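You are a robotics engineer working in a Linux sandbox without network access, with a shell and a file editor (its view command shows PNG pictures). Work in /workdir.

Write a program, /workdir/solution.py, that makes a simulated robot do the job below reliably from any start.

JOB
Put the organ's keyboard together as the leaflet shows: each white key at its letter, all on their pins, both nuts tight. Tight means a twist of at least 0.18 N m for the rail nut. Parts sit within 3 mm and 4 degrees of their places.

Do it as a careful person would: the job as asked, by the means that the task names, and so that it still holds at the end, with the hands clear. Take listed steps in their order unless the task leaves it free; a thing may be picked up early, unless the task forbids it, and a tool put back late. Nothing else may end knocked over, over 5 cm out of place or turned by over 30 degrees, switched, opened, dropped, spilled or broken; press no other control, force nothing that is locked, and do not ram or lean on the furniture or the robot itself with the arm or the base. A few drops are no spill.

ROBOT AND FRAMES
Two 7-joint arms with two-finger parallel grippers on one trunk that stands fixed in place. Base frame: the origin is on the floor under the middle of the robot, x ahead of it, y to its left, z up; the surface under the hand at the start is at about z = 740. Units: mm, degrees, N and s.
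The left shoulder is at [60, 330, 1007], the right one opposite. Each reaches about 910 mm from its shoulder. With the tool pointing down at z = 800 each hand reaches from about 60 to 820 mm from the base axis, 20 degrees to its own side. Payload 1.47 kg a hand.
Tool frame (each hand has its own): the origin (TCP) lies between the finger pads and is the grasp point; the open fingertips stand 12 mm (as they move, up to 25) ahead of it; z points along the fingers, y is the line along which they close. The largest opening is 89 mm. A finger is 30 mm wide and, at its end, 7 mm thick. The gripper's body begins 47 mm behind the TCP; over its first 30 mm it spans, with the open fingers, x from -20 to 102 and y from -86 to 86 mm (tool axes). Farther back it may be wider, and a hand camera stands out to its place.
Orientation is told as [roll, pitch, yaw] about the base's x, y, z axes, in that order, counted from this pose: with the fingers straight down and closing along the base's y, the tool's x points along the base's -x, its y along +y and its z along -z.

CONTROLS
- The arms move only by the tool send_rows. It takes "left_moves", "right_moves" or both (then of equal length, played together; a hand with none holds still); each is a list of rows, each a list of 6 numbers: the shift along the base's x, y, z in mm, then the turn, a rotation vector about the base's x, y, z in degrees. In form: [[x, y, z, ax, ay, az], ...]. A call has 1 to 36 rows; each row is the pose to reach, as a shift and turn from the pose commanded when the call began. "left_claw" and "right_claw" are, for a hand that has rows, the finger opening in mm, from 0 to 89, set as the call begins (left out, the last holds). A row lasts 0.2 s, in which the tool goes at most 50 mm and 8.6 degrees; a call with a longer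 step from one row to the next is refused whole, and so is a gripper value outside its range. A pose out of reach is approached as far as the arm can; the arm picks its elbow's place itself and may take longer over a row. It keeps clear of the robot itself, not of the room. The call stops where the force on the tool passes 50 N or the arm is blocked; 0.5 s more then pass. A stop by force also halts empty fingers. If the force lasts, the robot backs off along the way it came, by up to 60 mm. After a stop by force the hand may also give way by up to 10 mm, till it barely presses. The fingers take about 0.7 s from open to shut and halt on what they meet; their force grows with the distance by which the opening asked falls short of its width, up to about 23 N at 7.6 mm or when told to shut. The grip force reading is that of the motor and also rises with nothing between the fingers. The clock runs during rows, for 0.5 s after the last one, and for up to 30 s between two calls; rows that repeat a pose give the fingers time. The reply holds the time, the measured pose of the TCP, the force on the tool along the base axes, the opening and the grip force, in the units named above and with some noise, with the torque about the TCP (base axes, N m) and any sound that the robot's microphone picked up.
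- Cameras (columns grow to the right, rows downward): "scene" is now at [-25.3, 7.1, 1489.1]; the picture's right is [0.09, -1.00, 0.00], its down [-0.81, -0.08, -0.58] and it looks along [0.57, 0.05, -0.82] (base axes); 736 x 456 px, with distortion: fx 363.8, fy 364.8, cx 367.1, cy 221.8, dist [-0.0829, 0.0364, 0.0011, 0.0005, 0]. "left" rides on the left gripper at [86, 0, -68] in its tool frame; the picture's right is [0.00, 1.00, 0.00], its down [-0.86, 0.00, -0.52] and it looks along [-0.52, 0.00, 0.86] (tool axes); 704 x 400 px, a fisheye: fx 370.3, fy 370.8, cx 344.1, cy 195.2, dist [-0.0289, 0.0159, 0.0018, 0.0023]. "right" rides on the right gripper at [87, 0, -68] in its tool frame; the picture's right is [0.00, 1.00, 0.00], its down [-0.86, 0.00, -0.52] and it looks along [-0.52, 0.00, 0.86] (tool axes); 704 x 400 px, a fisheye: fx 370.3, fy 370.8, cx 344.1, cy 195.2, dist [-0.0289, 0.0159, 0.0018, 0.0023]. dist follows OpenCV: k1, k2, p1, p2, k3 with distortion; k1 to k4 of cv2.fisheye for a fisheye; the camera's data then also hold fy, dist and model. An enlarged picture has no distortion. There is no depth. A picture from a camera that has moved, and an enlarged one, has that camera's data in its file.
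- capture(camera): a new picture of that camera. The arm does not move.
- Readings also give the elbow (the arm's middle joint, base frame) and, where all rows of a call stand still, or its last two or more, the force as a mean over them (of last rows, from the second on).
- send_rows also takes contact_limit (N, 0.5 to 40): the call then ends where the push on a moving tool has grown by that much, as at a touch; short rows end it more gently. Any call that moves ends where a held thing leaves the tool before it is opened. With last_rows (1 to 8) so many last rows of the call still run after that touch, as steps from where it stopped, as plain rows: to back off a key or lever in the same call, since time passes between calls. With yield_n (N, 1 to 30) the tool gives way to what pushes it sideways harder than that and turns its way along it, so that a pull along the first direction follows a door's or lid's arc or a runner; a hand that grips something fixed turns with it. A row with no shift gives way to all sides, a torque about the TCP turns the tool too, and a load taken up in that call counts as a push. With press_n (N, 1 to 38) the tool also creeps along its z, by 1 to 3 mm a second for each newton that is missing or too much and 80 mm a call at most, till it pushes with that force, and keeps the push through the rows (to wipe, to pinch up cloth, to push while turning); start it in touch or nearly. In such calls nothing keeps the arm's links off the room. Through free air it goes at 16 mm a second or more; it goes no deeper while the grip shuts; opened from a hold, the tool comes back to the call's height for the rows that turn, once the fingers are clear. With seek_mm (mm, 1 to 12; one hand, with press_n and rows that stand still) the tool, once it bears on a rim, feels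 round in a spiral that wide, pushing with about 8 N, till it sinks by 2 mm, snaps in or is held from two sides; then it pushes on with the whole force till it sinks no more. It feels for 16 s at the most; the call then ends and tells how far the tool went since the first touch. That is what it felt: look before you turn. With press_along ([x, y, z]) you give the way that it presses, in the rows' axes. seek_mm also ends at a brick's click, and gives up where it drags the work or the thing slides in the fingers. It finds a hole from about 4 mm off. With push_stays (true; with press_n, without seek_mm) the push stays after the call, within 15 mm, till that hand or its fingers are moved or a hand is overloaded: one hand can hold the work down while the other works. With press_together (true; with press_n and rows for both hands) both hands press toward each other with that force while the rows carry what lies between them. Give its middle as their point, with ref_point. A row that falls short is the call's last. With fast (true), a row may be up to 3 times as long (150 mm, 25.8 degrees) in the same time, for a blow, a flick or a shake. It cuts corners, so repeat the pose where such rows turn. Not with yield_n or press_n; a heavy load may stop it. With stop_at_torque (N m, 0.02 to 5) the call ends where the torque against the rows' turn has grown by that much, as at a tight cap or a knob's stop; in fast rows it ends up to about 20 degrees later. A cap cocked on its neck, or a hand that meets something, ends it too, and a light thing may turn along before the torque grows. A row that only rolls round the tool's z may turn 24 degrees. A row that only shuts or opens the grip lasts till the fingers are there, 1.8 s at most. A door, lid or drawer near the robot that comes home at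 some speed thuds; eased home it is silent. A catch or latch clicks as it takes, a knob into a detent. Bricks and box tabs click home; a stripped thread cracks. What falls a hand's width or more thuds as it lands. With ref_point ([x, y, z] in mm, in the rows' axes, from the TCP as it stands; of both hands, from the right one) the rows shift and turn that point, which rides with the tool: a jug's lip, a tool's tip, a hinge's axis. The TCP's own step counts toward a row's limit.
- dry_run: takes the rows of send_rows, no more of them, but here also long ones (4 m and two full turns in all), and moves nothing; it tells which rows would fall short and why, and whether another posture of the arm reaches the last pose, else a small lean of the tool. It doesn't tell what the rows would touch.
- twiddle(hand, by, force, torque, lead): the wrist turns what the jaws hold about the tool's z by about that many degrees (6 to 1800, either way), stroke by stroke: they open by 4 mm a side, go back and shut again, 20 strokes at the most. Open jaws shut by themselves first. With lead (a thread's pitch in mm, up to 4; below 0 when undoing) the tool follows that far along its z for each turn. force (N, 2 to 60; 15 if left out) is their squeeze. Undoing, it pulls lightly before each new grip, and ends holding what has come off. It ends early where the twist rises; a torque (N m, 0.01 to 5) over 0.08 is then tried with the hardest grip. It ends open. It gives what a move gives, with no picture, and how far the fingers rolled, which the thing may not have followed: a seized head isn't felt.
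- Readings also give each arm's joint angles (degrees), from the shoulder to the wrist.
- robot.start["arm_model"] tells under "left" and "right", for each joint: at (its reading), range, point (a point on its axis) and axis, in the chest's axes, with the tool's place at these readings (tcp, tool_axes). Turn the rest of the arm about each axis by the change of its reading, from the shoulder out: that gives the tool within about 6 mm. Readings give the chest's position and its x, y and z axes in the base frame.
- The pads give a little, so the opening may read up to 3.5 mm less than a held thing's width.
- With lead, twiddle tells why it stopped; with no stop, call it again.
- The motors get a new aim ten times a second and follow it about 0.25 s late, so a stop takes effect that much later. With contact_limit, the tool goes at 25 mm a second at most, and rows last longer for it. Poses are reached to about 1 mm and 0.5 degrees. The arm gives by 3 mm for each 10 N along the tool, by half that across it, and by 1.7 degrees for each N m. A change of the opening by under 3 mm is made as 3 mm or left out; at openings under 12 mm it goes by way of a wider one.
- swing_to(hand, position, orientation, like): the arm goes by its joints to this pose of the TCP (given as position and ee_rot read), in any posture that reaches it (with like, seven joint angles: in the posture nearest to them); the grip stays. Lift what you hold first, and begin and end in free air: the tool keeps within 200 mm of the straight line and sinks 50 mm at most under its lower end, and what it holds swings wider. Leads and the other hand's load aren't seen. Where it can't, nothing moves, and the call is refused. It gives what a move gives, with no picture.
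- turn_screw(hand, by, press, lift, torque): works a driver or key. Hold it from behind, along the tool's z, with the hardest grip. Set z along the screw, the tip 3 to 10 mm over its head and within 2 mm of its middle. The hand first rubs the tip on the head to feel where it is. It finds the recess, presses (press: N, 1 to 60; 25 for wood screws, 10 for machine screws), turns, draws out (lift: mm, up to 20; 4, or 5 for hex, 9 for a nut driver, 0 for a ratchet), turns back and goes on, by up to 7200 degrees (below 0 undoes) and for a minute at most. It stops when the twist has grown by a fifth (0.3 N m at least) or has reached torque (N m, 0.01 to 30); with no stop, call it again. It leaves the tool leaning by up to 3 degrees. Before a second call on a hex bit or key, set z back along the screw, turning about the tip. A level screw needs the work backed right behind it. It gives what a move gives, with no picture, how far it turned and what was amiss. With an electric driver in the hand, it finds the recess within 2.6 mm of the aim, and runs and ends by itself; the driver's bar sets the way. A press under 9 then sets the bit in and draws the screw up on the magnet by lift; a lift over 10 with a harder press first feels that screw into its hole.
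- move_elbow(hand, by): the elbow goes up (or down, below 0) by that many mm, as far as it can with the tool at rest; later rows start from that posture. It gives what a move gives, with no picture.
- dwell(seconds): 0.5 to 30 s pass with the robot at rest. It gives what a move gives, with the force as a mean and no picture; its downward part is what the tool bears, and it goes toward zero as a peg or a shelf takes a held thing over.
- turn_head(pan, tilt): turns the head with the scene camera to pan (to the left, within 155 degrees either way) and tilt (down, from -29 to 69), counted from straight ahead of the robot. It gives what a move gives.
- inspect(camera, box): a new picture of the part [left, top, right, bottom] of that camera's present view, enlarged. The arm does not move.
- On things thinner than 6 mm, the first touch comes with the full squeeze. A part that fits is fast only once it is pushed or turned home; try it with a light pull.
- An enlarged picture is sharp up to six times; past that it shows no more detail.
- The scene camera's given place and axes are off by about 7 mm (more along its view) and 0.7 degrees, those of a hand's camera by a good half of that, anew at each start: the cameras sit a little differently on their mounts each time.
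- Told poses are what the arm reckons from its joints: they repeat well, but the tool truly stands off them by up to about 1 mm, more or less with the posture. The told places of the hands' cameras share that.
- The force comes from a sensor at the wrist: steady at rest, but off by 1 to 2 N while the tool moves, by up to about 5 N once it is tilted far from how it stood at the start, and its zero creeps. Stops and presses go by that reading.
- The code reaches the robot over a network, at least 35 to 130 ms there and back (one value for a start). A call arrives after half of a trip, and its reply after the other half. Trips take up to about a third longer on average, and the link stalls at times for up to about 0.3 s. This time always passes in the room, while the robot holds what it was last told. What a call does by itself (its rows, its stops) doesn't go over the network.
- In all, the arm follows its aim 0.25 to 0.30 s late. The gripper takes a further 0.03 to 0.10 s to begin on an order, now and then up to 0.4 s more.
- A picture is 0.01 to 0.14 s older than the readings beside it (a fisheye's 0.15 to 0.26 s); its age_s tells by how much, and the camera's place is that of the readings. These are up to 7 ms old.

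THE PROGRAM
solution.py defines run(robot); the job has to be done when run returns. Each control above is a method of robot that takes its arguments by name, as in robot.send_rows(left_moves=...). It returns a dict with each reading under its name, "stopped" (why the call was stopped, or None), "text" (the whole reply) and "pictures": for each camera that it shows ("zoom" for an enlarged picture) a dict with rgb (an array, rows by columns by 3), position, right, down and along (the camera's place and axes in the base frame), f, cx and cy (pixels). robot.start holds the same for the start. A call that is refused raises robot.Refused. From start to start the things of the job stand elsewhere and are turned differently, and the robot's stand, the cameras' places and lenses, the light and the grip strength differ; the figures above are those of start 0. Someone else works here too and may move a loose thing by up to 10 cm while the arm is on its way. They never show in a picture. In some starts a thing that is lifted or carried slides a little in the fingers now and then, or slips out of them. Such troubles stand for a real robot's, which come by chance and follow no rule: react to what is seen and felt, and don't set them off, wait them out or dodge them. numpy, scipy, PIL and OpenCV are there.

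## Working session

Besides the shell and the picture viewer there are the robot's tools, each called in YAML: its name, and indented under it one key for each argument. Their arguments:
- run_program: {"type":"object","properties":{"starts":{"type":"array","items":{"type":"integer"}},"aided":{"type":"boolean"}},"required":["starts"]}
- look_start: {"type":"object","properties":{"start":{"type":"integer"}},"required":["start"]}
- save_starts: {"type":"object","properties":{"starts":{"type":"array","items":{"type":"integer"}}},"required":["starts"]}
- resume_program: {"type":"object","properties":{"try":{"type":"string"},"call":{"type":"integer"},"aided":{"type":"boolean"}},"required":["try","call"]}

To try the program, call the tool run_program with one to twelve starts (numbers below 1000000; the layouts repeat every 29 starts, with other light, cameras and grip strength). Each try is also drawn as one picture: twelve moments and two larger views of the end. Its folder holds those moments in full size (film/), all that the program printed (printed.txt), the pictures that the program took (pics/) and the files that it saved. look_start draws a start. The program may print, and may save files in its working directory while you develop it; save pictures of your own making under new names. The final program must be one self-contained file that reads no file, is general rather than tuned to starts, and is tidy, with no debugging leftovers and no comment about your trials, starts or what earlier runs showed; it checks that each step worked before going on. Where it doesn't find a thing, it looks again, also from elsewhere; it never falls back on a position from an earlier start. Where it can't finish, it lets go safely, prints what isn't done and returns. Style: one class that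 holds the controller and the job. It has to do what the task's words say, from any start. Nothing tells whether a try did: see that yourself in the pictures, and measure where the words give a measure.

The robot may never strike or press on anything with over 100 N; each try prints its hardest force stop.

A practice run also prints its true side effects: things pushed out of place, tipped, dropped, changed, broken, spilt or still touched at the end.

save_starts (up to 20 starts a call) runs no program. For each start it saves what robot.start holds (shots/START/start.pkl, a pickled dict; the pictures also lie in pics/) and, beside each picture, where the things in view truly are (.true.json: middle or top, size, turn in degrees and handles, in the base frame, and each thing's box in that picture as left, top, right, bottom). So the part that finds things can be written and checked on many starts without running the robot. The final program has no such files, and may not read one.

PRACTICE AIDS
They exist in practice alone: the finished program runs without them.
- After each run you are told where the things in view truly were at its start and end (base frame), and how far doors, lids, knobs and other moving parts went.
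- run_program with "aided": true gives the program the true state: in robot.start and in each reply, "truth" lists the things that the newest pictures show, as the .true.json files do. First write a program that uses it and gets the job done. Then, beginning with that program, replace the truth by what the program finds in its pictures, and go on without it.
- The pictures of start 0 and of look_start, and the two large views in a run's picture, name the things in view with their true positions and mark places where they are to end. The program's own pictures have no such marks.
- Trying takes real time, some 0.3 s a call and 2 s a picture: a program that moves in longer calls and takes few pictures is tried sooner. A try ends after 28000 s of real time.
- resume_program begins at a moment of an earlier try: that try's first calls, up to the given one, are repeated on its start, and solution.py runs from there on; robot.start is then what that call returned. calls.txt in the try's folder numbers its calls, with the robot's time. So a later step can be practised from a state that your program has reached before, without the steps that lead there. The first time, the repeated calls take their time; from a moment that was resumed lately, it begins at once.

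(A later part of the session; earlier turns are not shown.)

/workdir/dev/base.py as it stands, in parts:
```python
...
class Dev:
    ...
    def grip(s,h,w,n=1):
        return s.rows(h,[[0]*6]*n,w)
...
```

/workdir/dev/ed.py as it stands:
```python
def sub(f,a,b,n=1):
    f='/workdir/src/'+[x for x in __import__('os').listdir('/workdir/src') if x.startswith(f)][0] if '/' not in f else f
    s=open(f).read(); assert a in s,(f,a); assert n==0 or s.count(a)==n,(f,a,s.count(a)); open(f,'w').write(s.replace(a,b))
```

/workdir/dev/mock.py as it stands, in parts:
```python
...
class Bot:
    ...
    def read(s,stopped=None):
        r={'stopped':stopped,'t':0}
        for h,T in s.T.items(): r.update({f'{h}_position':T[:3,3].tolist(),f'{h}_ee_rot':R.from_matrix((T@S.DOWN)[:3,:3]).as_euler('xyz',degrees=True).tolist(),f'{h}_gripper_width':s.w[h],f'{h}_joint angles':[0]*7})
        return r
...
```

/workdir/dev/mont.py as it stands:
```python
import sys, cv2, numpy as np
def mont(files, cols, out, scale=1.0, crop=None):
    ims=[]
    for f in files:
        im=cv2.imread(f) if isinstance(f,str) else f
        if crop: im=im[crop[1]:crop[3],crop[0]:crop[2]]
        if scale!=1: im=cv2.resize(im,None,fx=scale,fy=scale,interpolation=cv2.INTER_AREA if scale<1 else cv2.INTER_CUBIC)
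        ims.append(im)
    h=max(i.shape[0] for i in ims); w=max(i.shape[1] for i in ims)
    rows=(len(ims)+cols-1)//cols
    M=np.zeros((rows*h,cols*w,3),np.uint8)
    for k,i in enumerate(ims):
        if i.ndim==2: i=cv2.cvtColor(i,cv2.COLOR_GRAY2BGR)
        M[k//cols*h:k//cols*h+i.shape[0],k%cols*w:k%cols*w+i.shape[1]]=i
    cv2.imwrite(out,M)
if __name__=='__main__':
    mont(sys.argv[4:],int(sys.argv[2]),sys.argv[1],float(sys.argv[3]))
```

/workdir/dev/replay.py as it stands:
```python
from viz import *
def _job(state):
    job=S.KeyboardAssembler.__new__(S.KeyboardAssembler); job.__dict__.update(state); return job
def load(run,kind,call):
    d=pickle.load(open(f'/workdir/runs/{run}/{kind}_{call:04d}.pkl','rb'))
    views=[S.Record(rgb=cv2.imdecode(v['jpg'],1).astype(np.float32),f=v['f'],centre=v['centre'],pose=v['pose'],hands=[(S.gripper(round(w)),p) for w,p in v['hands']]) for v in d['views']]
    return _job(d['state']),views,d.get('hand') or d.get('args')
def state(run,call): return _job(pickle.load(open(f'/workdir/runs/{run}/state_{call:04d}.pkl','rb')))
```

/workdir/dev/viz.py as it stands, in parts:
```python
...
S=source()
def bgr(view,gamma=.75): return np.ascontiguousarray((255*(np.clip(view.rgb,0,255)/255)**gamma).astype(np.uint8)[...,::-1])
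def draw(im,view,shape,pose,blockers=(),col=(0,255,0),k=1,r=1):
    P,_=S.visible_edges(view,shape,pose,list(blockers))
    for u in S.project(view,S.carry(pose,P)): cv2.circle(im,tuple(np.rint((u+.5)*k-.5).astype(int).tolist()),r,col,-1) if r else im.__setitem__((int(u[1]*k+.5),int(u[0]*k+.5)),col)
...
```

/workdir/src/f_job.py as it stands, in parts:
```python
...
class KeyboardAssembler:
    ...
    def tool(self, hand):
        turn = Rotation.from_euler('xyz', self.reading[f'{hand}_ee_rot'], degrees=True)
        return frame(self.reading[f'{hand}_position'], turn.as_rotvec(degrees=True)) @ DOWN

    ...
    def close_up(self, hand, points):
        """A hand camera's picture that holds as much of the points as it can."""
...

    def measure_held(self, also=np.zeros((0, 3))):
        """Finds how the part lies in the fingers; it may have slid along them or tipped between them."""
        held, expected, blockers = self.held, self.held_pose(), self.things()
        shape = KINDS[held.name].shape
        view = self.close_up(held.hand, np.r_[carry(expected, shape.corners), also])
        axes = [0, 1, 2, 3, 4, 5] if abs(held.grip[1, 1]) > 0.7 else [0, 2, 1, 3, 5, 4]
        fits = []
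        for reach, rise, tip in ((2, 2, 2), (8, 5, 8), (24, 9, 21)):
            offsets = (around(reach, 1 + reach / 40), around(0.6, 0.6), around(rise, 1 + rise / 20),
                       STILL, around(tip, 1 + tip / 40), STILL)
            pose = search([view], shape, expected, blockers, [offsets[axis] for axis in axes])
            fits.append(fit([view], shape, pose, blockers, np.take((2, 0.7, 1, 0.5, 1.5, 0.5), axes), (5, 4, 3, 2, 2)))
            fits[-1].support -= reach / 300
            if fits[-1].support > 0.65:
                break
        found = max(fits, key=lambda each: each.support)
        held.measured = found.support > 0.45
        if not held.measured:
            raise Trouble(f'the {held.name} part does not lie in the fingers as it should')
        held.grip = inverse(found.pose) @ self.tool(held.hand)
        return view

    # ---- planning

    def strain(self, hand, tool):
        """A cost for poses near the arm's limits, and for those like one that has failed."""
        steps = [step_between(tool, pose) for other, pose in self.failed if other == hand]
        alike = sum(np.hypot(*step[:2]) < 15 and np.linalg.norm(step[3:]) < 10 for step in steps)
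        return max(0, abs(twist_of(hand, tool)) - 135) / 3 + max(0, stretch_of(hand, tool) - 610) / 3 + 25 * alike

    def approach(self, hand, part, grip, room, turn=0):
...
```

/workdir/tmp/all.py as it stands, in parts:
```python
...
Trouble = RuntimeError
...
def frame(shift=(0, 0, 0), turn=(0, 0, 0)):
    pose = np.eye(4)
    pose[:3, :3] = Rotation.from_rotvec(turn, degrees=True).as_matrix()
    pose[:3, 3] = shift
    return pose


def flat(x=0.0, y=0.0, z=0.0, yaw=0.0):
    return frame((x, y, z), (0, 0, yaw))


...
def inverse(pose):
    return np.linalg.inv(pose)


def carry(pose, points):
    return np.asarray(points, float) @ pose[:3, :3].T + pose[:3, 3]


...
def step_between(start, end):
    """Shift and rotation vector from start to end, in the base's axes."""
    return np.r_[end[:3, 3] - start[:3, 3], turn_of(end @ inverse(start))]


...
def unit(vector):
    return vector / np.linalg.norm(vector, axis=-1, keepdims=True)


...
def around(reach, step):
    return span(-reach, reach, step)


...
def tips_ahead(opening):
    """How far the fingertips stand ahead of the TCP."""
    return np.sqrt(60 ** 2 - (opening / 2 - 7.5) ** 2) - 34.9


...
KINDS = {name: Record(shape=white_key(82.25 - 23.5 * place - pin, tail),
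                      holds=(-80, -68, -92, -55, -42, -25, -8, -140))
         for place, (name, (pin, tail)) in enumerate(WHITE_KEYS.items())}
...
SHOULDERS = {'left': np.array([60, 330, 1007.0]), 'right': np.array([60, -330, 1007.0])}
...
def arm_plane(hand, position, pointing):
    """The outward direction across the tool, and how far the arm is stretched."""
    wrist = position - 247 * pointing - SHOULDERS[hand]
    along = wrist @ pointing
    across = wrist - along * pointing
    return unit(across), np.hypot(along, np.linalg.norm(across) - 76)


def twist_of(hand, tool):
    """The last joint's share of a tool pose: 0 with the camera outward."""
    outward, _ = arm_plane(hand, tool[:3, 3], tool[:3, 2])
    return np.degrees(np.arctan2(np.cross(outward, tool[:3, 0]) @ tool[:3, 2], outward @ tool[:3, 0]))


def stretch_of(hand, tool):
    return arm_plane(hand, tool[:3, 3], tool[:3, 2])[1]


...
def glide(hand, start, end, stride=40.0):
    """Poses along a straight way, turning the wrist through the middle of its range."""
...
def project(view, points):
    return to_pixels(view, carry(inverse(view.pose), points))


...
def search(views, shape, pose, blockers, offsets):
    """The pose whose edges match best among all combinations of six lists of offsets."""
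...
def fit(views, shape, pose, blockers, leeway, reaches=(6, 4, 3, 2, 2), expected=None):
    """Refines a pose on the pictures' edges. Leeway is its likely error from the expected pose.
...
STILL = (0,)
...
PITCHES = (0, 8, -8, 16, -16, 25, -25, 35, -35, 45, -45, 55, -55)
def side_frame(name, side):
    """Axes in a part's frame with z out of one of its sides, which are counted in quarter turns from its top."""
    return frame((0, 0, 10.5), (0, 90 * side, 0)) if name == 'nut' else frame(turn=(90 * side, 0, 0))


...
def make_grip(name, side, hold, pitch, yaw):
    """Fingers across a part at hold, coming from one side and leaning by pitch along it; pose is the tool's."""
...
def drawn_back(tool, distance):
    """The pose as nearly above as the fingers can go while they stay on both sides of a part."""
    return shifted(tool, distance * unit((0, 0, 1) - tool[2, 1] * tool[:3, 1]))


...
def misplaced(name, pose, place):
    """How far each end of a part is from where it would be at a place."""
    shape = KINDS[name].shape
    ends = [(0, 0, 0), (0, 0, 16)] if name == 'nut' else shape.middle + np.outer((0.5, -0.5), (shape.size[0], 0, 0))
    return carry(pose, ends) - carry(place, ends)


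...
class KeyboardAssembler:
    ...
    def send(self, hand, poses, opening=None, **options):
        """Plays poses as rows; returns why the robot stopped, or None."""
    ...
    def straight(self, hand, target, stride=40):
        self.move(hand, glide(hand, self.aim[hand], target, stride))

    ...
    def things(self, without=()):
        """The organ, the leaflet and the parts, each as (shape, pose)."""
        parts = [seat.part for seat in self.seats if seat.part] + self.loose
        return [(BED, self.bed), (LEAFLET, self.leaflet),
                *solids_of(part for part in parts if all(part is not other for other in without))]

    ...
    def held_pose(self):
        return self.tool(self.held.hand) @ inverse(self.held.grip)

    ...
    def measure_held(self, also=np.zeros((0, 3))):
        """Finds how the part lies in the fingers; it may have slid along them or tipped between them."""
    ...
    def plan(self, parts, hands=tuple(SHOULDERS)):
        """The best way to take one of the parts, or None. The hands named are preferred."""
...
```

```bash
cd /workdir/dev && python3 - <<'EOF'
from ed import sub
sub('f_',"""        half = np.clip(np.ptp(slopes, axis=0).max() * 0.55, 0.4, 0.95)
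""","""        half = np.clip(max(np.ptp(slopes, axis=0).max() * 0.55, 90 / np.median(local[:, 2])), 0.4, 0.95)
""")
sub('f_',"""        fits = []
        for reach, rise, tip in ((2, 2, 2), (8, 5, 8), (24, 9, 21)):
            offsets = (around(reach, 1 + reach / 40), around(0.6, 0.6), around(rise, 1 + rise / 20),
                       STILL, around(tip, 1 + tip / 40), STILL)
            pose = search([view], shape, expected, blockers, [offsets[axis] for axis in axes])
            fits.append(fit([view], shape, pose, blockers, np.take((2, 0.7, 1, 0.5, 1.5, 0.5), axes), (5, 4, 3, 2, 2)))
            fits[-1].support -= reach / 300
            if fits[-1].support > 0.65:
                break
        found = max(fits, key=lambda each: each.support)
        held.measured = found.support > 0.45
""","""        found = fit([view], shape, expected, blockers, np.take((0.6, 0.5, 0.3, 0.3, 0.15, 0.3), axes), (5, 4, 3, 2, 2))
        for reach, rise, tip in ((3, 2, 2), (8, 5, 8), (24, 9, 21)):
            if found.support < 0.75:
                offsets = (around(reach, 1 + reach / 40), around(0.6, 0.6), around(rise, 1 + rise / 20),
                           STILL, around(tip, 1 + tip / 40), STILL)
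                pose = search([view], shape, expected, blockers, [offsets[axis] for axis in axes])
                slid = fit([view], shape, pose, blockers, np.take((2, 0.7, 1, 0.5, 1.5, 0.5), axes), (5, 4, 3, 2, 2))
                slid.support -= 0.05 + reach / 400
                found = max(found, slid, key=lambda each: each.support)
        held.measured = found.support > 0.35
        self.last_support = found.support
""")
EOF
cat > h1.py <<'EOF'
from replay import *
import random
rng=np.random.default_rng(0)
def shrink(v,depth):
    k=min(1,352/90*depth/v.f)
    if k<1:
        v=S.Record(**vars(v)); v.rgb=cv2.resize(v.rgb,None,fx=k,fy=k,interpolation=cv2.INTER_AREA); v.f*=k; v.centre=(v.centre+.5)*k-.5
    return v
out={}
for run in sys.argv[2:]:
    first=None
    for f in sorted(glob.glob(f'/workdir/runs/{run}/view_*.pkl')):
        call=int(f[-8:-4]); job,(v,),hand=load(run,'view',call)
        if not job.held: first=None; continue
        name=job.held.name
        if not job.held.measured and (first is None or getattr(job.held,'side',0)!=side): first=job.held.grip.copy(); side=job.held.side; n=0
        if first is None: continue
        kind='white' if name in S.WHITE_KEYS else name
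        if kind=='white' and call%4: continue
        pts=S.carry(job.held_pose(),S.KINDS[name].shape.corners); depth=np.median(S.carry(S.inverse(v.pose),pts)[:,2])
        job.close_up=lambda *a:shrink(v,depth); job.held.grip=first.copy()
        try: job.measure_held()
        except RuntimeError: print(run,call,name,'FAIL',job.last_support); continue
        d=S.step_between(S.inverse(first),S.inverse(job.held.grip)); row=[*d,job.last_support]
        if abs(d[:3]).max()>2.2 or abs(d[3:]).max()>1.2: print(run,call,name,d,round(job.last_support,2))
        if sys.argv[1]=='slide':
            good=job.held.grip.copy(); mag=rng.choice([1.5,3,6,12]); ch=np.array([rng.uniform(-1,1)*mag,0,rng.uniform(-.5,.5)*mag,0,rng.uniform(-1,1)*mag*.7,0])
            job.held.grip=good@S.frame(ch[:3],ch[3:])
            try: job.measure_held(); e=abs(S.misplaced(name,S.inverse(job.held.grip),S.inverse(good))).max()
            except RuntimeError: e=99
            row.append(e)
            if e>2.5: print('   slide',run,call,name,ch[[0,2,4]],'->',round(e,1),S.step_between(S.inverse(good),S.inverse(job.held.grip))[[0,2,4]],round(job.last_support,2),round(row[6],2))
        out.setdefault(kind,[]).append(row)
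for k,v in out.items(): v=np.array(v); print(k,len(v),'sd',v[:,:6].std(0),'support',np.percentile(v[:,6],(0,10,50,90)),'err',np.percentile(v[:,7],(50,75,90)) if v.shape[1]>7 else '')
EOF
(python3 h1.py slide 026_start16 026_start17 > /tmp/m1.txt 2>&1 &); python3 h1.py slide 026_start4 026_start3; sleep 15; cat /tmp/m1.txt
```

```text
   slide 026_start4 347 black [ 5.13 -0.36  3.82] -> 2.5 [ 0.19 -0.08  1.35] 0.41 0.56
   slide 026_start4 358 black [-0.06  0.35  4.8 ] -> 4.0 [-0.9   0.67 -2.42] 0.55 0.52
   slide 026_start4 379 black [10.97 -4.21  7.94] -> 7.0 [-1.22  0.13 -3.73] 0.43 0.51
026_start4 382 black [-1.76  0.56  0.71 -0.09 -3.22  0.05] 0.54
   slide 026_start4 386 black [ 7.25  5.08 -3.93] -> 3.4 [ 0.91 -3.02  2.02] 0.54 0.37
   slide 026_start4 413 black [-11.62   3.1    0.21] -> 17.2 [  7.73 -15.77   7.38] 0.4 0.57
026_start4 432 black [-2.1   0.46  2.61 -0.2   1.57  0.31] 0.62
   slide 026_start4 432 black [ 5.15 -2.6   2.87] -> 3.4 [ 2.91 -2.63 -1.92] 0.63 0.62
026_start4 434 black [-2.37  0.36  2.5   0.12  1.18  0.23] 0.58
   slide 026_start4 434 black [-1.87 -0.42  3.91] -> 3.2 [ 2.68 -2.32 -2.21] 0.65 0.58
026_start4 447 black [-0.68  0.58  4.13 -0.05 -0.45  0.22] 0.58
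   slide 026_start4 454 black [2.07 0.65 5.2 ] -> 5.5 [-2.98  4.74 -4.56] 0.48 0.48
   slide 026_start4 492 strip [-3.24 -5.06  2.56] -> 6.2 [-0.12  2.77 -1.79] 0.62 0.69
026_start4 527 rail [-0.1   0.01 -2.39 -0.15 -1.13  0.26] 0.71
   slide 026_start4 533 rail [ 0.13 -0.93  4.16] -> 2.8 [ 1.04 -2.48 -0.13] 0.43 0.5
026_start4 692 nut [-0.31  0.35  2.78 -0.1  -0.35  0.07] 0.77
026_start4 695 nut [-0.05  0.3   2.5  -0.04 -0.4   0.03] 0.68
026_start3 168 G [-0.12 -0.08 -2.6   0.04  1.51 -0.08] 0.79
   slide 026_start3 300 black [11.73 -3.8   7.78] -> 3.6 [ 0.18 -0.38  2.07] 0.44 0.58
   slide 026_start3 335 black [ 9.06 -4.96  3.5 ] -> 4.5 [ 0.85 -4.02  2.63] 0.54 0.63
026_start3 360 black [-0.52  0.11 -7.13 -0.05 -4.08 -0.05] 0.58
   slide 026_start3 417 strip [-10.23  -0.29  -1.2 ] -> 10.9 [11.07  0.12  1.18] 0.73 0.78
   slide 026_start3 455 rail [-5.52  1.27  0.58] -> 3.0 [ 0.57 -1.94 -0.62] 0.76 0.8
   slide 026_start3 467 rail [3.91 0.19 2.63] -> 2.8 [-0.56 -1.    0.81] 0.77 0.75
026_start3 617 nut [-1.42  0.09  1.22 -0.01 -3.9  -0.01] 0.56
white 17 sd [0.38 0.34 0.77 0.04 0.39 0.19] support [0.68 0.74 0.87 0.89] err [0.2  0.4  1.03]
black 46 sd [0.77 0.37 1.43 0.17 0.91 0.15] support [0.37 0.52 0.59 0.64] err [0.67 1.61 3.8 ]
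strip 9 sd [0.13 0.02 0.35 0.09 0.05 0.15] support [0.65 0.68 0.78 0.8 ] err [1.83 2.07 7.14]
rail 10 sd [0.62 0.14 1.02 0.22 0.43 0.35] support [0.5  0.63 0.72 0.8 ] err [0.63 2.35 2.8 ]
nut 17 sd [0.56 0.14 0.77 0.05 0.92 0.02] support [0.56 0.61 0.71 0.82] err [0.43 0.89 0.95]
   slide 026_start16 322 black [-10.59  -1.97  -5.88] -> 14.5 [15.41 -5.57  5.87] 0.48 0.56
026_start16 339 black [2.01 0.52 0.16 0.04 3.89 0.05] 0.57
026_start16 341 black [ 0.86  0.55  1.37 -0.2  -1.42  0.05] 0.53
   slide 026_start16 341 black [-2.42  1.03 -2.52] -> 2.9 [0.47 0.47 1.29] 0.53 0.53
026_start16 345 black [ 1.57  0.65  0.15 -0.18  2.08  0.14] 0.52
   slide 026_start16 345 black [ 5.13 -0.36  3.82] -> 4.9 [-5.28  2.69 -1.7 ] 0.49 0.52
   slide 026_start16 365 black [-0.06  0.35  4.8 ] -> 4.1 [-1.44  1.3  -2.83] 0.62 0.66
   slide 026_start16 440 black [-11.62   3.1    0.21] -> 6.1 [ 3.98 -2.34  1.98] 0.48 0.66
   slide 026_start16 477 black [ 5.15 -2.6   2.87] -> 4.0 [0.23 0.1  2.01] 0.53 0.59
   slide 026_start17 352 black [ 4.17 -2.18  3.54] -> 3.0 [-0.08  0.3   1.37] 0.43 0.52
   slide 026_start17 379 black [ 1.81 -0.06  1.32] -> 3.7 [-0.55 -0.24 -1.78] 0.56 0.46
   slide 026_start17 430 black [ 9.06 -4.96  3.5 ] -> 99 [-12.27   8.64  -3.5 ] 0.3 0.47
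   slide 026_start17 489 strip [ 4.37  1.21 -1.73] -> 2.6 [-0.45 -1.17  0.74] 0.73 0.77
   slide 026_start17 524 rail [ 1.04 -2.26  3.64] -> 2.9 [-0.79 -1.01  0.88] 0.7 0.78
   slide 026_start17 527 rail [1.1  0.97 1.67] -> 2.6 [-0.54  1.45 -0.52] 0.73 0.76
026_start17 566 nut [-1.32 -0.01  2.33  0.06 -0.47  0.03] 0.67
026_start17 572 nut [-1.31  0.02  2.08 -0.03 -1.34 -0.  ] 0.66
white 17 sd [0.62 0.35 0.27 0.04 0.16 0.16] support [0.66 0.71 0.8  0.88] err [0.27 0.61 1.15]
black 48 sd [0.64 0.27 0.6  0.14 0.74 0.15] support [0.46 0.52 0.58 0.66] err [0.9  2.14 4.02]
strip 7 sd [0.35 0.04 0.12 0.03 0.33 0.06] support [0.76 0.76 0.77 0.83] err [1.37 2.05 2.29]
rail 8 sd [0.4  0.12 0.7  0.03 0.35 0.14] support [0.58 0.59 0.67 0.77] err [1.6  2.11 2.7 ]
nut 17 sd [0.83 0.08 0.78 0.04 0.41 0.03] support [0.47 0.62 0.72 0.83] err [0.42 0.61 0.73]
```

```bash
cd /workdir && grep -h -m6 "measure" runs/020_start1/log.txt | cut -c1-160; python3 - <<'EOF'
import glob,re,numpy as np
np.set_printoptions(precision=1,suppress=True,linewidth=200)
n=0
for f in sorted(glob.glob('/workdir/runs/02[012]*/log.txt')+glob.glob('/workdir/runs/019*/log.txt')):
    L=open(f).read().split('\n'); name='?'
    for i,l in enumerate(L):
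        if 'measure_held:' in l:
            try: v=np.array(l[l.rindex('[')+1:l.rindex(']')].split(),float)
            except: continue
            nx=next((x for x in L[i+1:i+4] if x.startswith('   fit')),'')
            n+=1
            if 'black' not in nx and len(v)==6 and (abs(v[:3]).max()>2.5 or abs(v[3:]).max()>1.5): print(f[14:26],l[:6],v,nx[:70])
print(n)
EOF
```

```text
0
```

```bash
cd /workdir && ls runs/020_start1 | sed 's/_[0-9]*\..*//' | sort | uniq -c; sed -n 8,30p runs/020_start1/log.txt | cut -c1-170
```

```text
      1 calls.txt
      1 film
      1 film.png
    112 fit
      1 log.txt
      1 pics
      1 printed.txt
      1 solution.py
     31 state
     34 survey
    112 view
[21 t=34 real=34] calibrate: left bed [739.91  49.87 740.    -0.02] mount [-1.6   0.35  1.15] [-0.12 -0.08  0.04]
    move_elbow 24 [-14, 13, 52, 110, -12, 63, -117] -> [-14, 13, 52, 109, -12, 63, -117] [ 0.5 -0.4  0.4]
    swing_to 26 [-53, -47, 19, 103, 16, 121, -31] -> [0, -40, 0, 104, 0, 116, 0] [ 0.4 -0.5 -0.6]
   fit 0028 bed:0.77/583
    move_elbow 29 [21, 53, 26, 55, -21, 77, -126] -> [25, 51, 18, 55, -14, 76, -129] [-0.3 -0.1  0.3]
   fit 0031 bed:0.81/580
   fit 0033 bed:0.78/499
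   fit 0035 bed:0.80/512
[35 t=67 real=61] calibrate: right bed [740.88  49.81 740.01  -0.13] mount [ 3.93 -2.17  5.21] [-0.45 -0.15  0.41]
    move_elbow 38 [68, 21, -34, 96, 13, 67, 134] -> [68, 21, -34, 96, 13, 67, 134] [ 0.5  0.  -0.1]
    swing_to 40 [74, -53, -23, 102, -22, 126, 46] -> [0, -40, 0, 104, 0, 116, 0] [ 1.  -0.6  0.6]
[40 t=78 real=136] take_stock: D[578, 388]0.92 G[611, 589]0.92 A[460, -316]0.90 E[486, 228]0.88 wide C[572, -141]0.87 F[791, -335]0.87 C[496, -236]0.86 B[569, 340]0.85 ra
--- key C (call 40)
   fit 0042 C:0.84/130 D:0.58 E:0.57 F:0.53 G:0.42 A:0.37 B:0.28 wide C:0.58
    move_elbow 43 [41, 60, 26, 50, -23, 74, 61] -> [45, 58, 18, 50, -16, 74, 58] [ 0.5 -0.2  0.4]
   fit 0048 C:0.85/89
[48 t=118 real=161] pick_up: C left hold -92 pitch 0 skew 0 twist -52 direct True width 13.1 slid [-0.29 -0.23  0.35  0.03  0.11 -0.02] [44, 59, 18, 53, -16, 70, 58]
   fit 0050 C:0.80/89
   fit 0052 C:0.81/89 bed:0.63/325
[52 t=123 real=170] bed_in: [-0.44  0.12  0.75  0.07 -0.21  0.07]
[54 t=126 real=172] settle: [-0.24 -0.33  0.18 -0.24 -0.42  0.25] [7, 37, 14, 90, -10, 54, 25]
[55 t=129 real=175] lower: left -0.2 F [0.0, 0.3, 0.4] stop True
   fit 0059 bed:0.67/463
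```

```bash
cd /workdir/dev && cat > h2.py <<'EOF'
from viz import *
n=0
for run in sorted(glob.glob('/workdir/runs/02[0-2]*')+glob.glob('/workdir/runs/019*')):
    prev=None
    for f in sorted(glob.glob(run+'/view_*.pkl')):
        try: d=pickle.load(open(f,'rb'))
        except Exception as e: continue
        h=d.get('state',d).get('held') if isinstance(d,dict) else None
        if h is None: prev=None; continue
        if prev is not None and prev.name==h.name and prev.hand==h.hand:
            v=S.step_between(S.inverse(prev.grip),S.inverse(h.grip)); n+=1
            if h.name!='black' and (abs(v[:3]).max()>2 or abs(v[3:]).max()>1.2): print(f[14:],h.name,v)
        prev=h
print(n)
EOF
python3 h2.py
```

```text
020_start1/view_0052.pkl C [-0.27  0.14  3.78  0.02 -0.94  0.08]
020_start1/view_0127.pkl F [-2.36  0.22  8.61 -0.05 -4.18 -0.13]
020_start1/view_0129.pkl F [ 0.51 -0.01  0.55 -0.05  1.7   0.14]
020_start1/view_0245.pkl wide C [ 0.38 -0.09 -0.82 -0.04  2.02 -0.09]
020_start16/view_0211.pkl A [ 0.32  0.02 -0.06  0.01  1.81  0.  ]
020_start16/view_0377.pkl strip [-0.96 -0.05  1.26  0.32  1.48 -0.02]
020_start17/view_0196.pkl B [ 0.07  0.41 -0.6  -0.05  1.74  0.11]
020_start17/view_0198.pkl B [-0.51 -0.06  0.28 -0.03 -1.78  0.08]
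020_start4/view_0593.pkl rail [ 0.3   0.06  1.23 -0.05  1.42 -0.09]
020_start4/view_0777.pkl nut [-1.61  0.33  2.06  0.11 -0.32  0.13]
020_start4/view_0837.pkl nut [-0.59  0.11  2.04  0.11 -0.35  0.01]
020_start5/view_0627.pkl strip [-0.32  0.22 -2.35  0.01 -0.36  0.21]
020_start5/view_0652.pkl strip [ 2.74 -0.86  2.66 -0.07 -7.32  0.25]
020_start5/view_0683.pkl rail [-1.16  0.17  5.47 -0.01 -2.36  0.06]
021_start3/view_0095.pkl strip [ 0.3   0.04  1.63  0.    1.6  -0.07]
021_start3/view_0137.pkl strip [-0.55  0.02  1.33  0.01  1.37 -0.04]
021_start7/view_0098.pkl strip [ 2.34  0.02 -0.55  0.01  0.56 -0.01]
021_start7/view_0146.pkl strip [-2.57  0.11 -0.09 -0.   -0.81  0.  ]
022_start8/view_0285.pkl A [ 0.69 -0.06 -1.37  0.04  2.81  0.04]
022_start9/view_0146.pkl F [-0.58  0.61  0.21 -0.25 -1.79  0.14]
022_start9/view_0149.pkl F [ 0.45  0.24  0.05 -0.35  1.55  0.11]
211
```

```bash
cd /workdir/dev && cat > h3.py <<'EOF'
from replay import *
ims=[]
for run,c0,call in (('026_start3',None,360),('026_start16',337,339),('026_start4',337,382),('026_start4',432,432),('026_start17',None,430),('026_start4',None,447)):
    calls=[int(f[-8:-4]) for f in sorted(glob.glob(f'/workdir/runs/{run}/view_*.pkl'))]
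    for c in [x for x in calls if x<=call][::-1]:
        j=load(run,'view',c)[0]
        if j.held and not j.held.measured: break
    job,(v,),hand=load(run,'view',call); job.held.grip=j.held.grip
    sh=S.KINDS['black'].shape; pose=job.held_pose()
    f=S.fit([v],sh,pose,job.things(),(.6,.5,.3,.3,.15,.3),(5,4,3,2,2)); print(run,call,c,round(f.support,2),S.step_between(pose,f.pose),v.f)
    px=S.project(v,S.carry(pose,sh.corners)); x0=int(px[:,0].mean()-45); y0,y1=int(max(0,px[:,1].min()-25)),int(min(704,px[:,1].max()+25))
    k=900/(y1-y0); im=cv2.resize(bgr(v,.5),None,fx=k,fy=k,interpolation=cv2.INTER_CUBIC); draw(im,v,sh,f.pose,job.things(),k=k,r=1)
    xc=int(px[:,0].mean()*k); ims.append(im[int(y0*k):int(y1*k),xc-110:xc+110])
mont(ims,6,'/workdir/tmp/a.jpg')
EOF
python3 h3.py
```

```text
026_start3 360 350 0.41 [-0.27 -0.01  0.2  -0.11 -0.08 -0.03] 867.2
026_start16 339 337 0.46 [ 0.43 -0.5   0.04 -0.15  0.05 -0.26] 358.7
026_start4 382 337 0.51 [-0.43 -0.63  0.1  -0.17 -0.   -0.29] 363.7
026_start4 432 432 0.44 [ 0.07  0.11 -0.23  0.03  0.02 -0.  ] 501.2
026_start17 430 430 0.38 [-0.09 -0.12  0.15 -0.06 -0.1   0.04] 640.6
026_start4 447 445 0.49 [-0.   -0.79 -0.01 -0.12 -0.   -0.6 ] 363.7
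```

View /workdir/tmp/a.jpg

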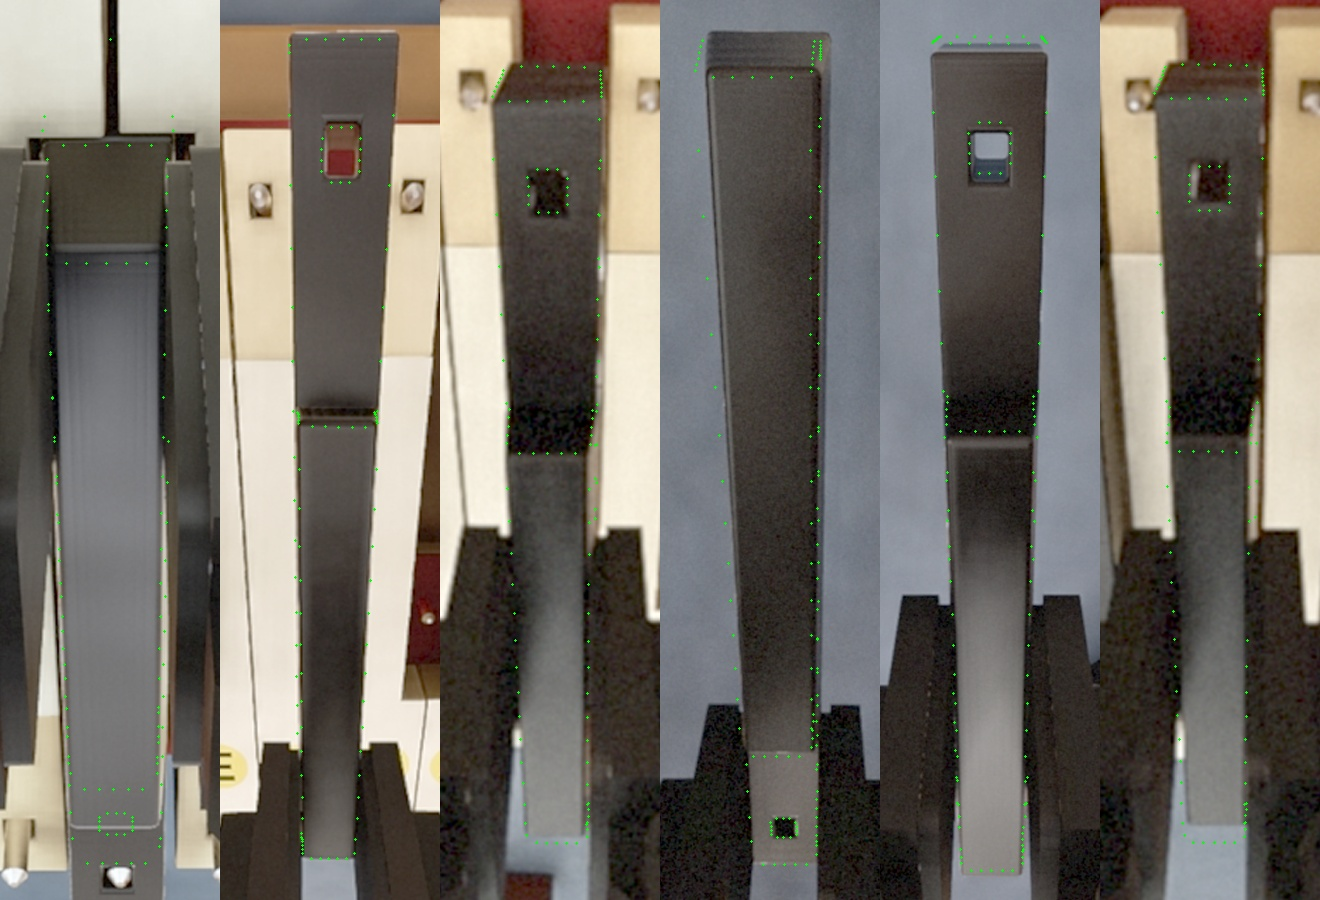

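```bash
cd /workdir/dev && python3 - <<'EOF'
from ed import sub
import re
s=open('../src/f_job.py').read()
a=s.index("    def measure_held("); b=s.index("    # ---- planning")
s=s[:a]+'''    def measure_held(self, also=np.zeros((0, 3))):
        """Finds how the part lies in the fingers: it tips between the pads easily, and slides along them seldom."""
        held, expected, blockers = self.held, self.held_pose(), self.things()
        pads = carry(held.grip, (0, 0, tips_ahead(held.width) - 4))
        shape = Record(**{**vars(KINDS[held.name].shape), 'middle': pads})
        view = self.close_up(held.hand, np.r_[carry(expected, shape.corners), also])
        axes = [0, 1, 2, 3, 4, 5] if abs(held.grip[1, 1]) > 0.7 else [0, 2, 1, 3, 5, 4]
        found = fit([view], shape, expected, blockers, np.take((0.5, 0.5, 0.25, 0.3, 0.5, 0.4), axes), (5, 4, 3, 2, 2))
        for reach, rise, tip in ((1, 0.5, 6), (4, 2, 4), (9, 5, 8), (24, 9, 21)):
            if found.support < 0.78:
                offsets = (around(reach, 1 + reach / 40), around(0.6, 0.6), around(rise, 1 + rise / 20),
                           STILL, around(tip, 0.4 + tip / 20), STILL)
                pose = search([view], shape, expected, blockers, [offsets[axis] for axis in axes])
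                leeway = np.take((reach / 2, 0.5, rise / 2, 0.3, 1.5, 0.4), axes)
                slid = fit([view], shape, pose, blockers, leeway, (4, 3, 2, 2))
                slid.support -= 0.025 * np.sqrt(reach)
                found = max(found, slid, key=lambda each: each.support)
        held.measured = found.support > 0.35
        self.last_support = found.support
        if not held.measured:
            raise Trouble(f'the {held.name} part does not lie in the fingers as it should')
        held.grip = inverse(found.pose) @ self.tool(held.hand)
        return view

'''+s[b:]
open('../src/f_job.py','w').write(s)
EOF
sed -i 's/job.held.grip=good@S.frame(ch\[:3\],ch\[3:\])/job.held.grip=good@S.frame((0,0,20))@S.frame(ch[:3],ch[3:])@S.frame((0,0,-20))/' h1.py
(python3 h1.py slide 026_start16 026_start17 > /tmp/m1.txt 2>&1 &); python3 h1.py slide 026_start4 026_start3; sleep 25; cat /tmp/m1.txt
```

```text
026_start4 262 black [ 1.36  0.24 -2.35  0.07  0.77  0.3 ] 0.55
026_start4 291 black [ 1.02  0.68 -0.53 -0.01  1.57  0.15] 0.5
   slide 026_start4 379 black [10.97 -4.21  7.94] -> 4.3 [ 0.2  -0.14  2.32] 0.44 0.59
026_start4 386 black [ 0.6   0.15 -1.77 -0.01  1.28  0.13] 0.41
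   slide 026_start4 413 black [-11.62   3.1    0.21] -> 10.6 [ 4.8  -9.78  4.44] 0.51 0.58
   slide 026_start4 432 black [ 5.15 -2.6   2.87] -> 4.4 [-2.99  2.01 -1.25] 0.61 0.61
026_start4 447 black [-1.77  0.44  4.59  0.04 -3.95 -0.07] 0.61
026_start4 527 rail [-0.12 -0.01 -2.45 -0.05 -1.17  0.26] 0.73
026_start4 692 nut [-0.5   0.36  2.96 -0.07 -0.44  0.03] 0.77
026_start4 695 nut [-0.09  0.27  2.54 -0.02 -0.44  0.03] 0.69
026_start3 168 G [-0.11 -0.07 -2.58  0.02  1.5  -0.08] 0.82
   slide 026_start3 307 black [ 0.93  1.24 -1.83] -> 3.9 [ 0.28 -3.57  2.17] 0.63 0.63
026_start3 360 black [-0.02  0.09 -7.33 -0.03 -3.91 -0.02] 0.62
   slide 026_start3 393 black [ 1.52  1.24 -0.1 ] -> 3.3 [ 0.37 -2.97  1.82] 0.64 0.67
   slide 026_start3 417 strip [-10.23  -0.29  -1.2 ] -> 9.3 [9.29 0.8  0.07] 0.72 0.8
026_start3 615 nut [-1.05  0.13  0.8   0.02 -3.93 -0.01] 0.58
026_start3 617 nut [-0.98  0.09  0.67  0.01 -4.16 -0.01] 0.57
white 17 sd [0.41 0.34 0.76 0.04 0.41 0.19] support [0.69 0.75 0.86 0.9 ] err [0.22 0.4  0.56]
black 46 sd [0.59 0.35 1.46 0.1  0.98 0.19] support [0.41 0.53 0.6  0.67] err [0.67 1.61 2.84]
strip 9 sd [0.19 0.02 0.18 0.1  0.24 0.15] support [0.67 0.71 0.78 0.81] err [1.54 2.11 3.81]
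rail 10 sd [0.22 0.17 0.87 0.23 0.58 0.36] support [0.51 0.68 0.74 0.83] err [1.21 1.47 1.69]
nut 17 sd [0.51 0.16 0.76 0.03 1.28 0.02] support [0.57 0.61 0.72 0.8 ] err [0.4  0.52 0.67]
   slide 026_start16 322 black [-10.59  -1.97  -5.88] -> 3.8 [ 1.77 -3.54  1.57] 0.51 0.58
   slide 026_start16 337 black [ 7.11 -3.23 -7.53] -> 5.3 [-4.31 -1.5   3.51] 0.44 0.49
   slide 026_start16 343 black [ 5.31 -0.81 -3.31] -> 2.7 [-0.06 -2.41  1.59] 0.62 0.6
   slide 026_start16 345 black [ 5.13 -0.36  3.82] -> 6.7 [-2.44  6.14 -2.99] 0.57 0.57
   slide 026_start16 391 black [-5.82  2.18  4.04] -> 5.3 [-0.63  0.34 -2.57] 0.52 0.73
   slide 026_start16 440 black [-11.62   3.1    0.21] -> 4.0 [ 2.59 -1.55  1.3 ] 0.39 0.66
   slide 026_start16 477 black [ 5.15 -2.6   2.87] -> 3.9 [0.1  0.3  1.84] 0.53 0.61
026_start16 712 nut [-1.47  0.17  1.95  0.04 -1.26 -0.02] 0.65
   slide 026_start16 712 nut [-4.42 -3.81  6.39] -> 6.9 [ -6.93   2.11 -12.96] 0.35 0.65
026_start17 401 black [ 0.58 -0.22  2.01  0.03 -1.24 -0.19] 0.59
   slide 026_start17 401 black [ 4.02 -0.71 -1.47] -> 3.0 [ 0.66 -0.47  1.81] 0.54 0.59
   slide 026_start17 481 strip [ 1.52  1.24 -0.1 ] -> 2.8 [-1.05 -0.74 -1.05] 0.71 0.76
   slide 026_start17 524 rail [ 1.04 -2.26  3.64] -> 2.8 [-0.02 -1.31  0.68] 0.84 0.81
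026_start17 527 rail [ 0.29 -0.28 -2.56 -0.01  1.15 -0.08] 0.78
026_start17 566 nut [-1.25 -0.    2.34  0.03 -0.17  0.01] 0.68
026_start17 568 nut [-0.89 -0.09  2.22  0.    0.15 -0.01] 0.66
white 17 sd [0.58 0.36 0.38 0.03 0.11 0.16] support [0.68 0.71 0.82 0.88] err [0.25 0.55 0.99]
black 48 sd [0.58 0.25 0.67 0.07 0.39 0.17] support [0.47 0.52 0.59 0.66] err [0.85 1.49 3.82]
strip 7 sd [0.2  0.04 0.08 0.01 0.24 0.06] support [0.76 0.79 0.82 0.83] err [0.96 1.18 1.86]
rail 8 sd [0.47 0.17 0.82 0.03 0.36 0.17] support [0.6  0.61 0.7  0.79] err [1.   1.49 2.53]
nut 17 sd [0.83 0.08 0.81 0.02 0.44 0.02] support [0.47 0.63 0.71 0.82] err [0.45 0.74 1.08]
```

```bash
cd /workdir/dev && python3 - <<'EOF'
from ed import sub
sub('f_',"        self.last_support = found.support\n","")
sub('f_',"found.support < 0.5 or letter_shows","found.support < 0.45 or letter_shows")
sub('f_',"((0, 0), (0, 0.9), (0, -0.9), (1.2, 0), (-1.2, 0))","((0, 0), (-1, 0.6), (1, -0.6), (-1, -0.6), (1, 0.6))")
sub('e_',"""    facing, lean = side_frame(name, side), np.sin(np.radians(pitch))
""","""    facing, lean = side_frame(name, side) @ flat(hold, yaw=yaw), np.sin(np.radians(pitch))
""")
sub('e_',"each[:, 0].min() - 14 < hold < each[:, 0].max() + 14","each[:, 0].min() < 14 and each[:, 0].max() > -14")
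sub('e_',"flat(hold, np.mean(flanks), top - depth + (15 - abs(anchor)) * abs(lean), yaw)","flat(0, np.mean(flanks), top - depth + (15 - abs(anchor)) * abs(lean))")
sub('e_',"""    grips = [make_grip(name, side, *choice) for choice in itertools.product(KINDS[name].holds, PITCHES, (0, 180))]""","""    yaws = range(0, 360, 90 if name == 'nut' and side % 2 else 180)
    grips = [make_grip(name, side, *choice) for choice in itertools.product(KINDS[name].holds, PITCHES, yaws)]""")
sub('e_',"(side == 2 or grip.pose[2, 2] < 0)","(side == 2 or grip.pose[2, 2] < -0.5)")
EOF
cd ..; sed -n '/--- hold-down rail/,/^\[551/p' runs/026_start16/log.txt | cut -c1-220; cd dev; cat > far2.py <<'EOF'
from replay import *
job=state('026_start4',654) if 0 else None
for f in sorted(glob.glob('/workdir/runs/026_start4/state_*.pkl'))[-4:]: print(f)
j,v,h=load('026_start4','scan',673); print(j.loose,j.lost)
j,v,h=load('026_start16','view',523); p=j.plan([x for x in j.loose if x.name=='rail']); print(p.hand,p.grip.hold,p.grip.pitch,p.opening,p.cost,S.stretch_of(p.hand,p.tool),S.twist_of(p.hand,p.tool),p.tool, j.reading['left_joint angles'])
EOF
python3 far2.py
```

```text
--- hold-down rail (call 520)
    move_elbow 521 left [8, 29, 21, 103, -13, 50, -55] -> [8, 29, 21, 103, -13, 50, -55]
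   fit 0523 rail:0.86
hold-down rail: the left hand did not arrive: it fell short
--- hold-down rail (call 527)
    move_elbow 529 left [-31, 71, 38, 55, 16, 22, -66] -> [-27, 69, 30, 54, 28, 23, -72]
   STOP 530 1034.9 stopped in row 23 (left hand): the held thing left the tool; the commanded pose is now the [380.0, 174.2, 846.9] [260.1, -329.9, 1237.1]
hold-down rail: the rail part slipped out of the fingers
--- hold-down rail (call 531)
    move_elbow 533 left [-102, 63, 85, 163, -27, 22, -70] -> [-112, 22, 114, 159, 60, 38, -131]
    swing_to 535 left [-117, 25, 118, 160, 56, 38, -126] -> [63, -25, -62, 160, 56, 37, -126]
[543 t=1053 real=1459] scan: SCAN [381. 161.] found rail[424, 191, 746]0.91 missing []
    move_elbow 544 left [6, -42, 18, 161, 24, 38, -22] -> [15, -41, 9, 162, 14, 36, -14]
   fit 0546 rail:0.88
[551 t=1079 real=1483] measure_held: [-0.9  0.  -0.1 -0.   0.4  0.1]
/workdir/runs/026_start4/state_0652.pkl
/workdir/runs/026_start4/state_0664.pkl
/workdir/runs/026_start4/state_0676.pkl
/workdir/runs/026_start4/state_0700.pkl
[] []
left 0 55 63 218.95016934135197 636.6610602131149 65.94571647739592 [[  0.52  -0.42   0.75 893.81]
 [ -0.24  -0.91  -0.34 458.62]
 [  0.82   0.    -0.57 768.52]
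 [  0.     0.     0.     1.  ]] [-30.6, 73.6, 38.7, 53.0, 16.3, 20.7, -68.9]
```

```bash
cd /workdir/dev && cat > far2.py <<'EOF'
from replay import *
j=state('026_start16',527); t=j.tool('left'); tgt=j.failed[-1][1]; print(S.step_between(t,tgt),S.stretch_of('left',t),S.stretch_of('left',tgt),j.reading['left_joint angles'],j.reading['left_elbow'],j.reading['text'][:400])
def bend(hand,tool):
    outward,s=S.arm_plane(hand,tool[:3,3],tool[:3,2])
    wrist=tool[:3,3]-247*tool[:3,2]-76*outward-S.SHOULDERS[hand]
    slope=np.degrees(np.arccos(min(1,(351**2+s**2-298**2)/(2*351*s)))-np.arcsin(wrist[2]/s))+12.7
    fore=S.flat(yaw=np.degrees(np.arctan2(wrist[1],wrist[0])))@S.frame(turn=(0,slope,0))
    a,b,c=tool[:3,2]@fore[:3,:3]
    return np.degrees(np.arctan2(np.hypot(b,min(c,0)),a))
rows=[]
for f in sorted(glob.glob('/workdir/runs/026_start[34]/view_*.pkl'))[::9]:
    j,v,h=load(f.split('/')[-2],'view',int(f[-8:-4])); q=j.reading[h+'_joint angles']; rows.append((round(q[5]),round(bend(h,j.tool(h))),round(q[2])))
print(sorted(rows))
EOF
python3 far2.py
```

```text
[ 1.22  1.03  6.59  0.26 -0.68  0.02] 627.6952416981709 627.1350872977185 [-30.3, 77.0, 39.1, 51.8, 16.1, 19.7, -70.1] [330.9, 449.9, 1032.9] t: 1025.0
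left_position: [890.1, 459.2, 804.1]
left_ee_rot: [0.9, 54.5, 156.6]
left_force: [2.6, 0.1, 1.1]
left_moment: [0.07, 0.47, -0.13]
left_gripper_width: 18.5
left_grip_force: 27.9
left_joint angles: [-30.3, 77.0, 39.1, 51.8, 16.1, 19.7, -70.1]
left_elbow: [330.9, 449.9, 1032.9]
right_position: [260.1, -329.9, 1237.1]
right_ee_rot: [0.0, 0.1, 179.9]
right_force: [0.5, 0.0, 0.0]
right_moment:
[(29, 29, -14), (40, 40, -1), (44, 44, 3), (47, 47, -4), (49, 49, 12), (51, 58, 45), (56, 56, 5), (57, 56, 17), (57, 57, -7), (61, 53, 37), (61, 61, 10), (64, 61, 29), (64, 64, 3), (65, 65, 0), (67, 67, -4), (70, 64, -45), (70, 69, -14), (70, 69, -14), (70, 69, -13), (70, 69, 27), (70, 70, -3), (73, 71, -27)]
```

```bash
cd /workdir/dev && python3 - <<'EOF'
from ed import sub
sub('b_','''def reaches(hand, tool, spare=6):''','''def bend_of(hand, tool):
    """How far the wrist is from straight, where it turns wildly. A backward bend lies beyond that and counts as 0."""
    outward, stretch = arm_plane(hand, tool[:3, 3], tool[:3, 2])
    x, y, z = unit(tool[:3, 3] - 247 * tool[:3, 2] - 76 * outward - SHOULDERS[hand])
    slope = np.arccos(min(1, (351 ** 2 + stretch ** 2 - 298 ** 2) / (2 * 351 * stretch))) - np.arcsin(z)
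    forearm = flat(yaw=np.degrees(np.arctan2(y, x))) @ frame(turn=(0, np.degrees(slope) + 12.7, 0))
    along, aside, up = tool[:3, 2] @ forearm[:3, :3]
    return np.degrees(np.arctan2(np.hypot(aside, min(up, 0)), along))


def reaches(hand, tool, spare=6):''')
sub('f_',"""        return max(0, abs(twist_of(hand, tool)) - 135) / 3 + max(0, stretch_of(hand, tool) - 610) / 3 + 25 * alike
""","""        beyond = abs(twist_of(hand, tool)) - 135, stretch_of(hand, tool) - 610, 3 * (20 - bend_of(hand, tool))
        return np.maximum(beyond, 0).sum() / 3 + 25 * alike
""")
sub('f_',"""        self.straight(plan.hand, drawn_back(plan.tool, 42), stride=10)
        self.measure_held()""","""        self.send(plan.hand, glide(plan.hand, self.aim[plan.hand], drawn_back(plan.tool, 42), 10))
        self.measure_held()""")
EOF
(python3 mock.py tumble 020_start17 021_start3 020_start16 022_start8 > /tmp/m1.txt 2>&1 &) ; python3 mock.py tumble 020_start4 020_start5 021_start7 022_start9; sleep 30; cat /tmp/m1.txt
```

```text
== 020_start4 []
C:rh-92 D:ls3,rh-25,r E:rs1h-92,lh-25,r F:rs1,lh-25,r G:ls3p8,rh-25,r A:rs1,lh-25,r B:lp-16 wide C:ls3,rh-25,r black:ls3,rh2,lh-72 black:ls3,rh2,rh-72 black:rs1,lh2,r black:rs2,ls1h2,scan,ls1,rh2,r black:rh-8,r strip:l rail:ls1p25,scan,ls1,rh75,rh75 nut:rs1p55,scan,lp8 nut:rs1p25,scan,rs1p55,scan,r 
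== 020_start5 []
C:rs2,ls1h-25,scan,ls1,rh-25,l D:l E:l F:rp8 G:l A:r B:ls1,scan,ls1,rh-25,r wide C:ls3,rh-25,r black:l black:l black:rs1,lh2,l black:ls1,rh2,l black:ls3p16h-88,rh-8,rh-72 strip:l rail:lh105 nut:rs2p55,scan,rs1p55,scan,l nut:rs1p55,scan,rp8 
== 021_start7 []
C:lh-92 D:l E:ls2,rs3h-25,scan,rs3,lh-25,l F:rp-8h-140 G:l A:lp16h-92 B:l wide C:ls3,rh-25,l black:lh-72 black:lh-98 black:ls3,rh2,l black:ls3,rh2,l black:rh-8,l strip:l rail:ls1,rh75,l nut:rs1,scan,rs1p55,scan,l nut:rs1,scan,ls1p55,scan,lp8 
== 022_start9 []
C:rs3,lh-25,l D:l,l E:l F:rs1,lh-25,l G:ls3,rh-25,l A:rs3,scan,ls3,rh-25,l B:ls3,rh-25,l wide C:rp8 black:l black:l black:rs1,lh2,l black:rs3,scan,ls3,rh2,l black:rs1p35h-88,scan,ls1,rh2,l strip:ls1,rh75,l rail:ls1h25,rh-50,lh25 nut:rs1p55,scan,l nut:rs1p25,scan,rs1p55,scan,rp8 
== 020_start17 []
C:ls3p16h-140,r,rp8h-92 D:ls3,rh-25,l E:ls1,rh-25,rh-92 F:r G:ls3,rh-25,r A:rs2,ls1h-25,scan,ls1,rh-25,r B:ls2,rs3h-25,scan,rs3,lh-25,r wide C:rh-68 black:l black:ls1,rh2,l black:rh-72 black:rs1,lh2,rh-72 black:rs1,lh2,r strip:ls1,rh75,l rail:lp25h105,rh-105 nut:rs2p55,scan,ls1p55,scan,l nut:rs2p55,scan,rs1p55,scan,r 
== 021_start3 []
C:rp8h-140 D:l E:l F:rs1,lh-25,l G:ls3,rh-25,l A:rs2,ls1h-25,scan,rs1,lh-25,l B:ls2,rs3h-25,scan,ls3,rh-25,r wide C:rs1,lh-25,r black:l black:rp8h-98 black:rp-8h-72 black:ls3,rh2,l black:rs1h-8,lh-72,rh-72 strip:l rail:lp16h-25,lh105 nut:rs2p55,scan,ls1p55,scan,l nut:rs1p55,scan,rp8 
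== 020_start16 []
C:l D:ls3,rh-25,l E:l F:rp8h-140 G:ls1,rh-25,l A:rs3,scan,ls3,rh-25,l B:ls2,rs3h-25,scan,ls3,rh-25,l wide C:ls2,rs3h-25,scan,ls3,rh-25,l black:l black:l black:lh-98 black:ls3,rh2,l black:rs1,lh2,l strip:l rail:ls1p55,scan,ls1,rh75,l nut:ls1p55,scan,l nut:rs1p55,scan,lp8 
== 022_start8 []
C:ls3,rh-25,l D:ls1,scan,rs1,lh-25,l E:ls1h-92,rh-25,l F:rp8h-140 G:l A:ls1h-25,r,l B:l wide C:lh-55 black:ls2,rs1h2,scan,ls3,rh2,l black:ls2,rs3h2,scan,ls3,rh2,l black:rs1,lh2,l black:ls1,rh2,l black:rh-8,l strip:l rail:ls1h105,r,l nut:rs2p55,scan,rs1p55,scan,l nut:rs1,scan,rs1p55,scan,lp8 
```

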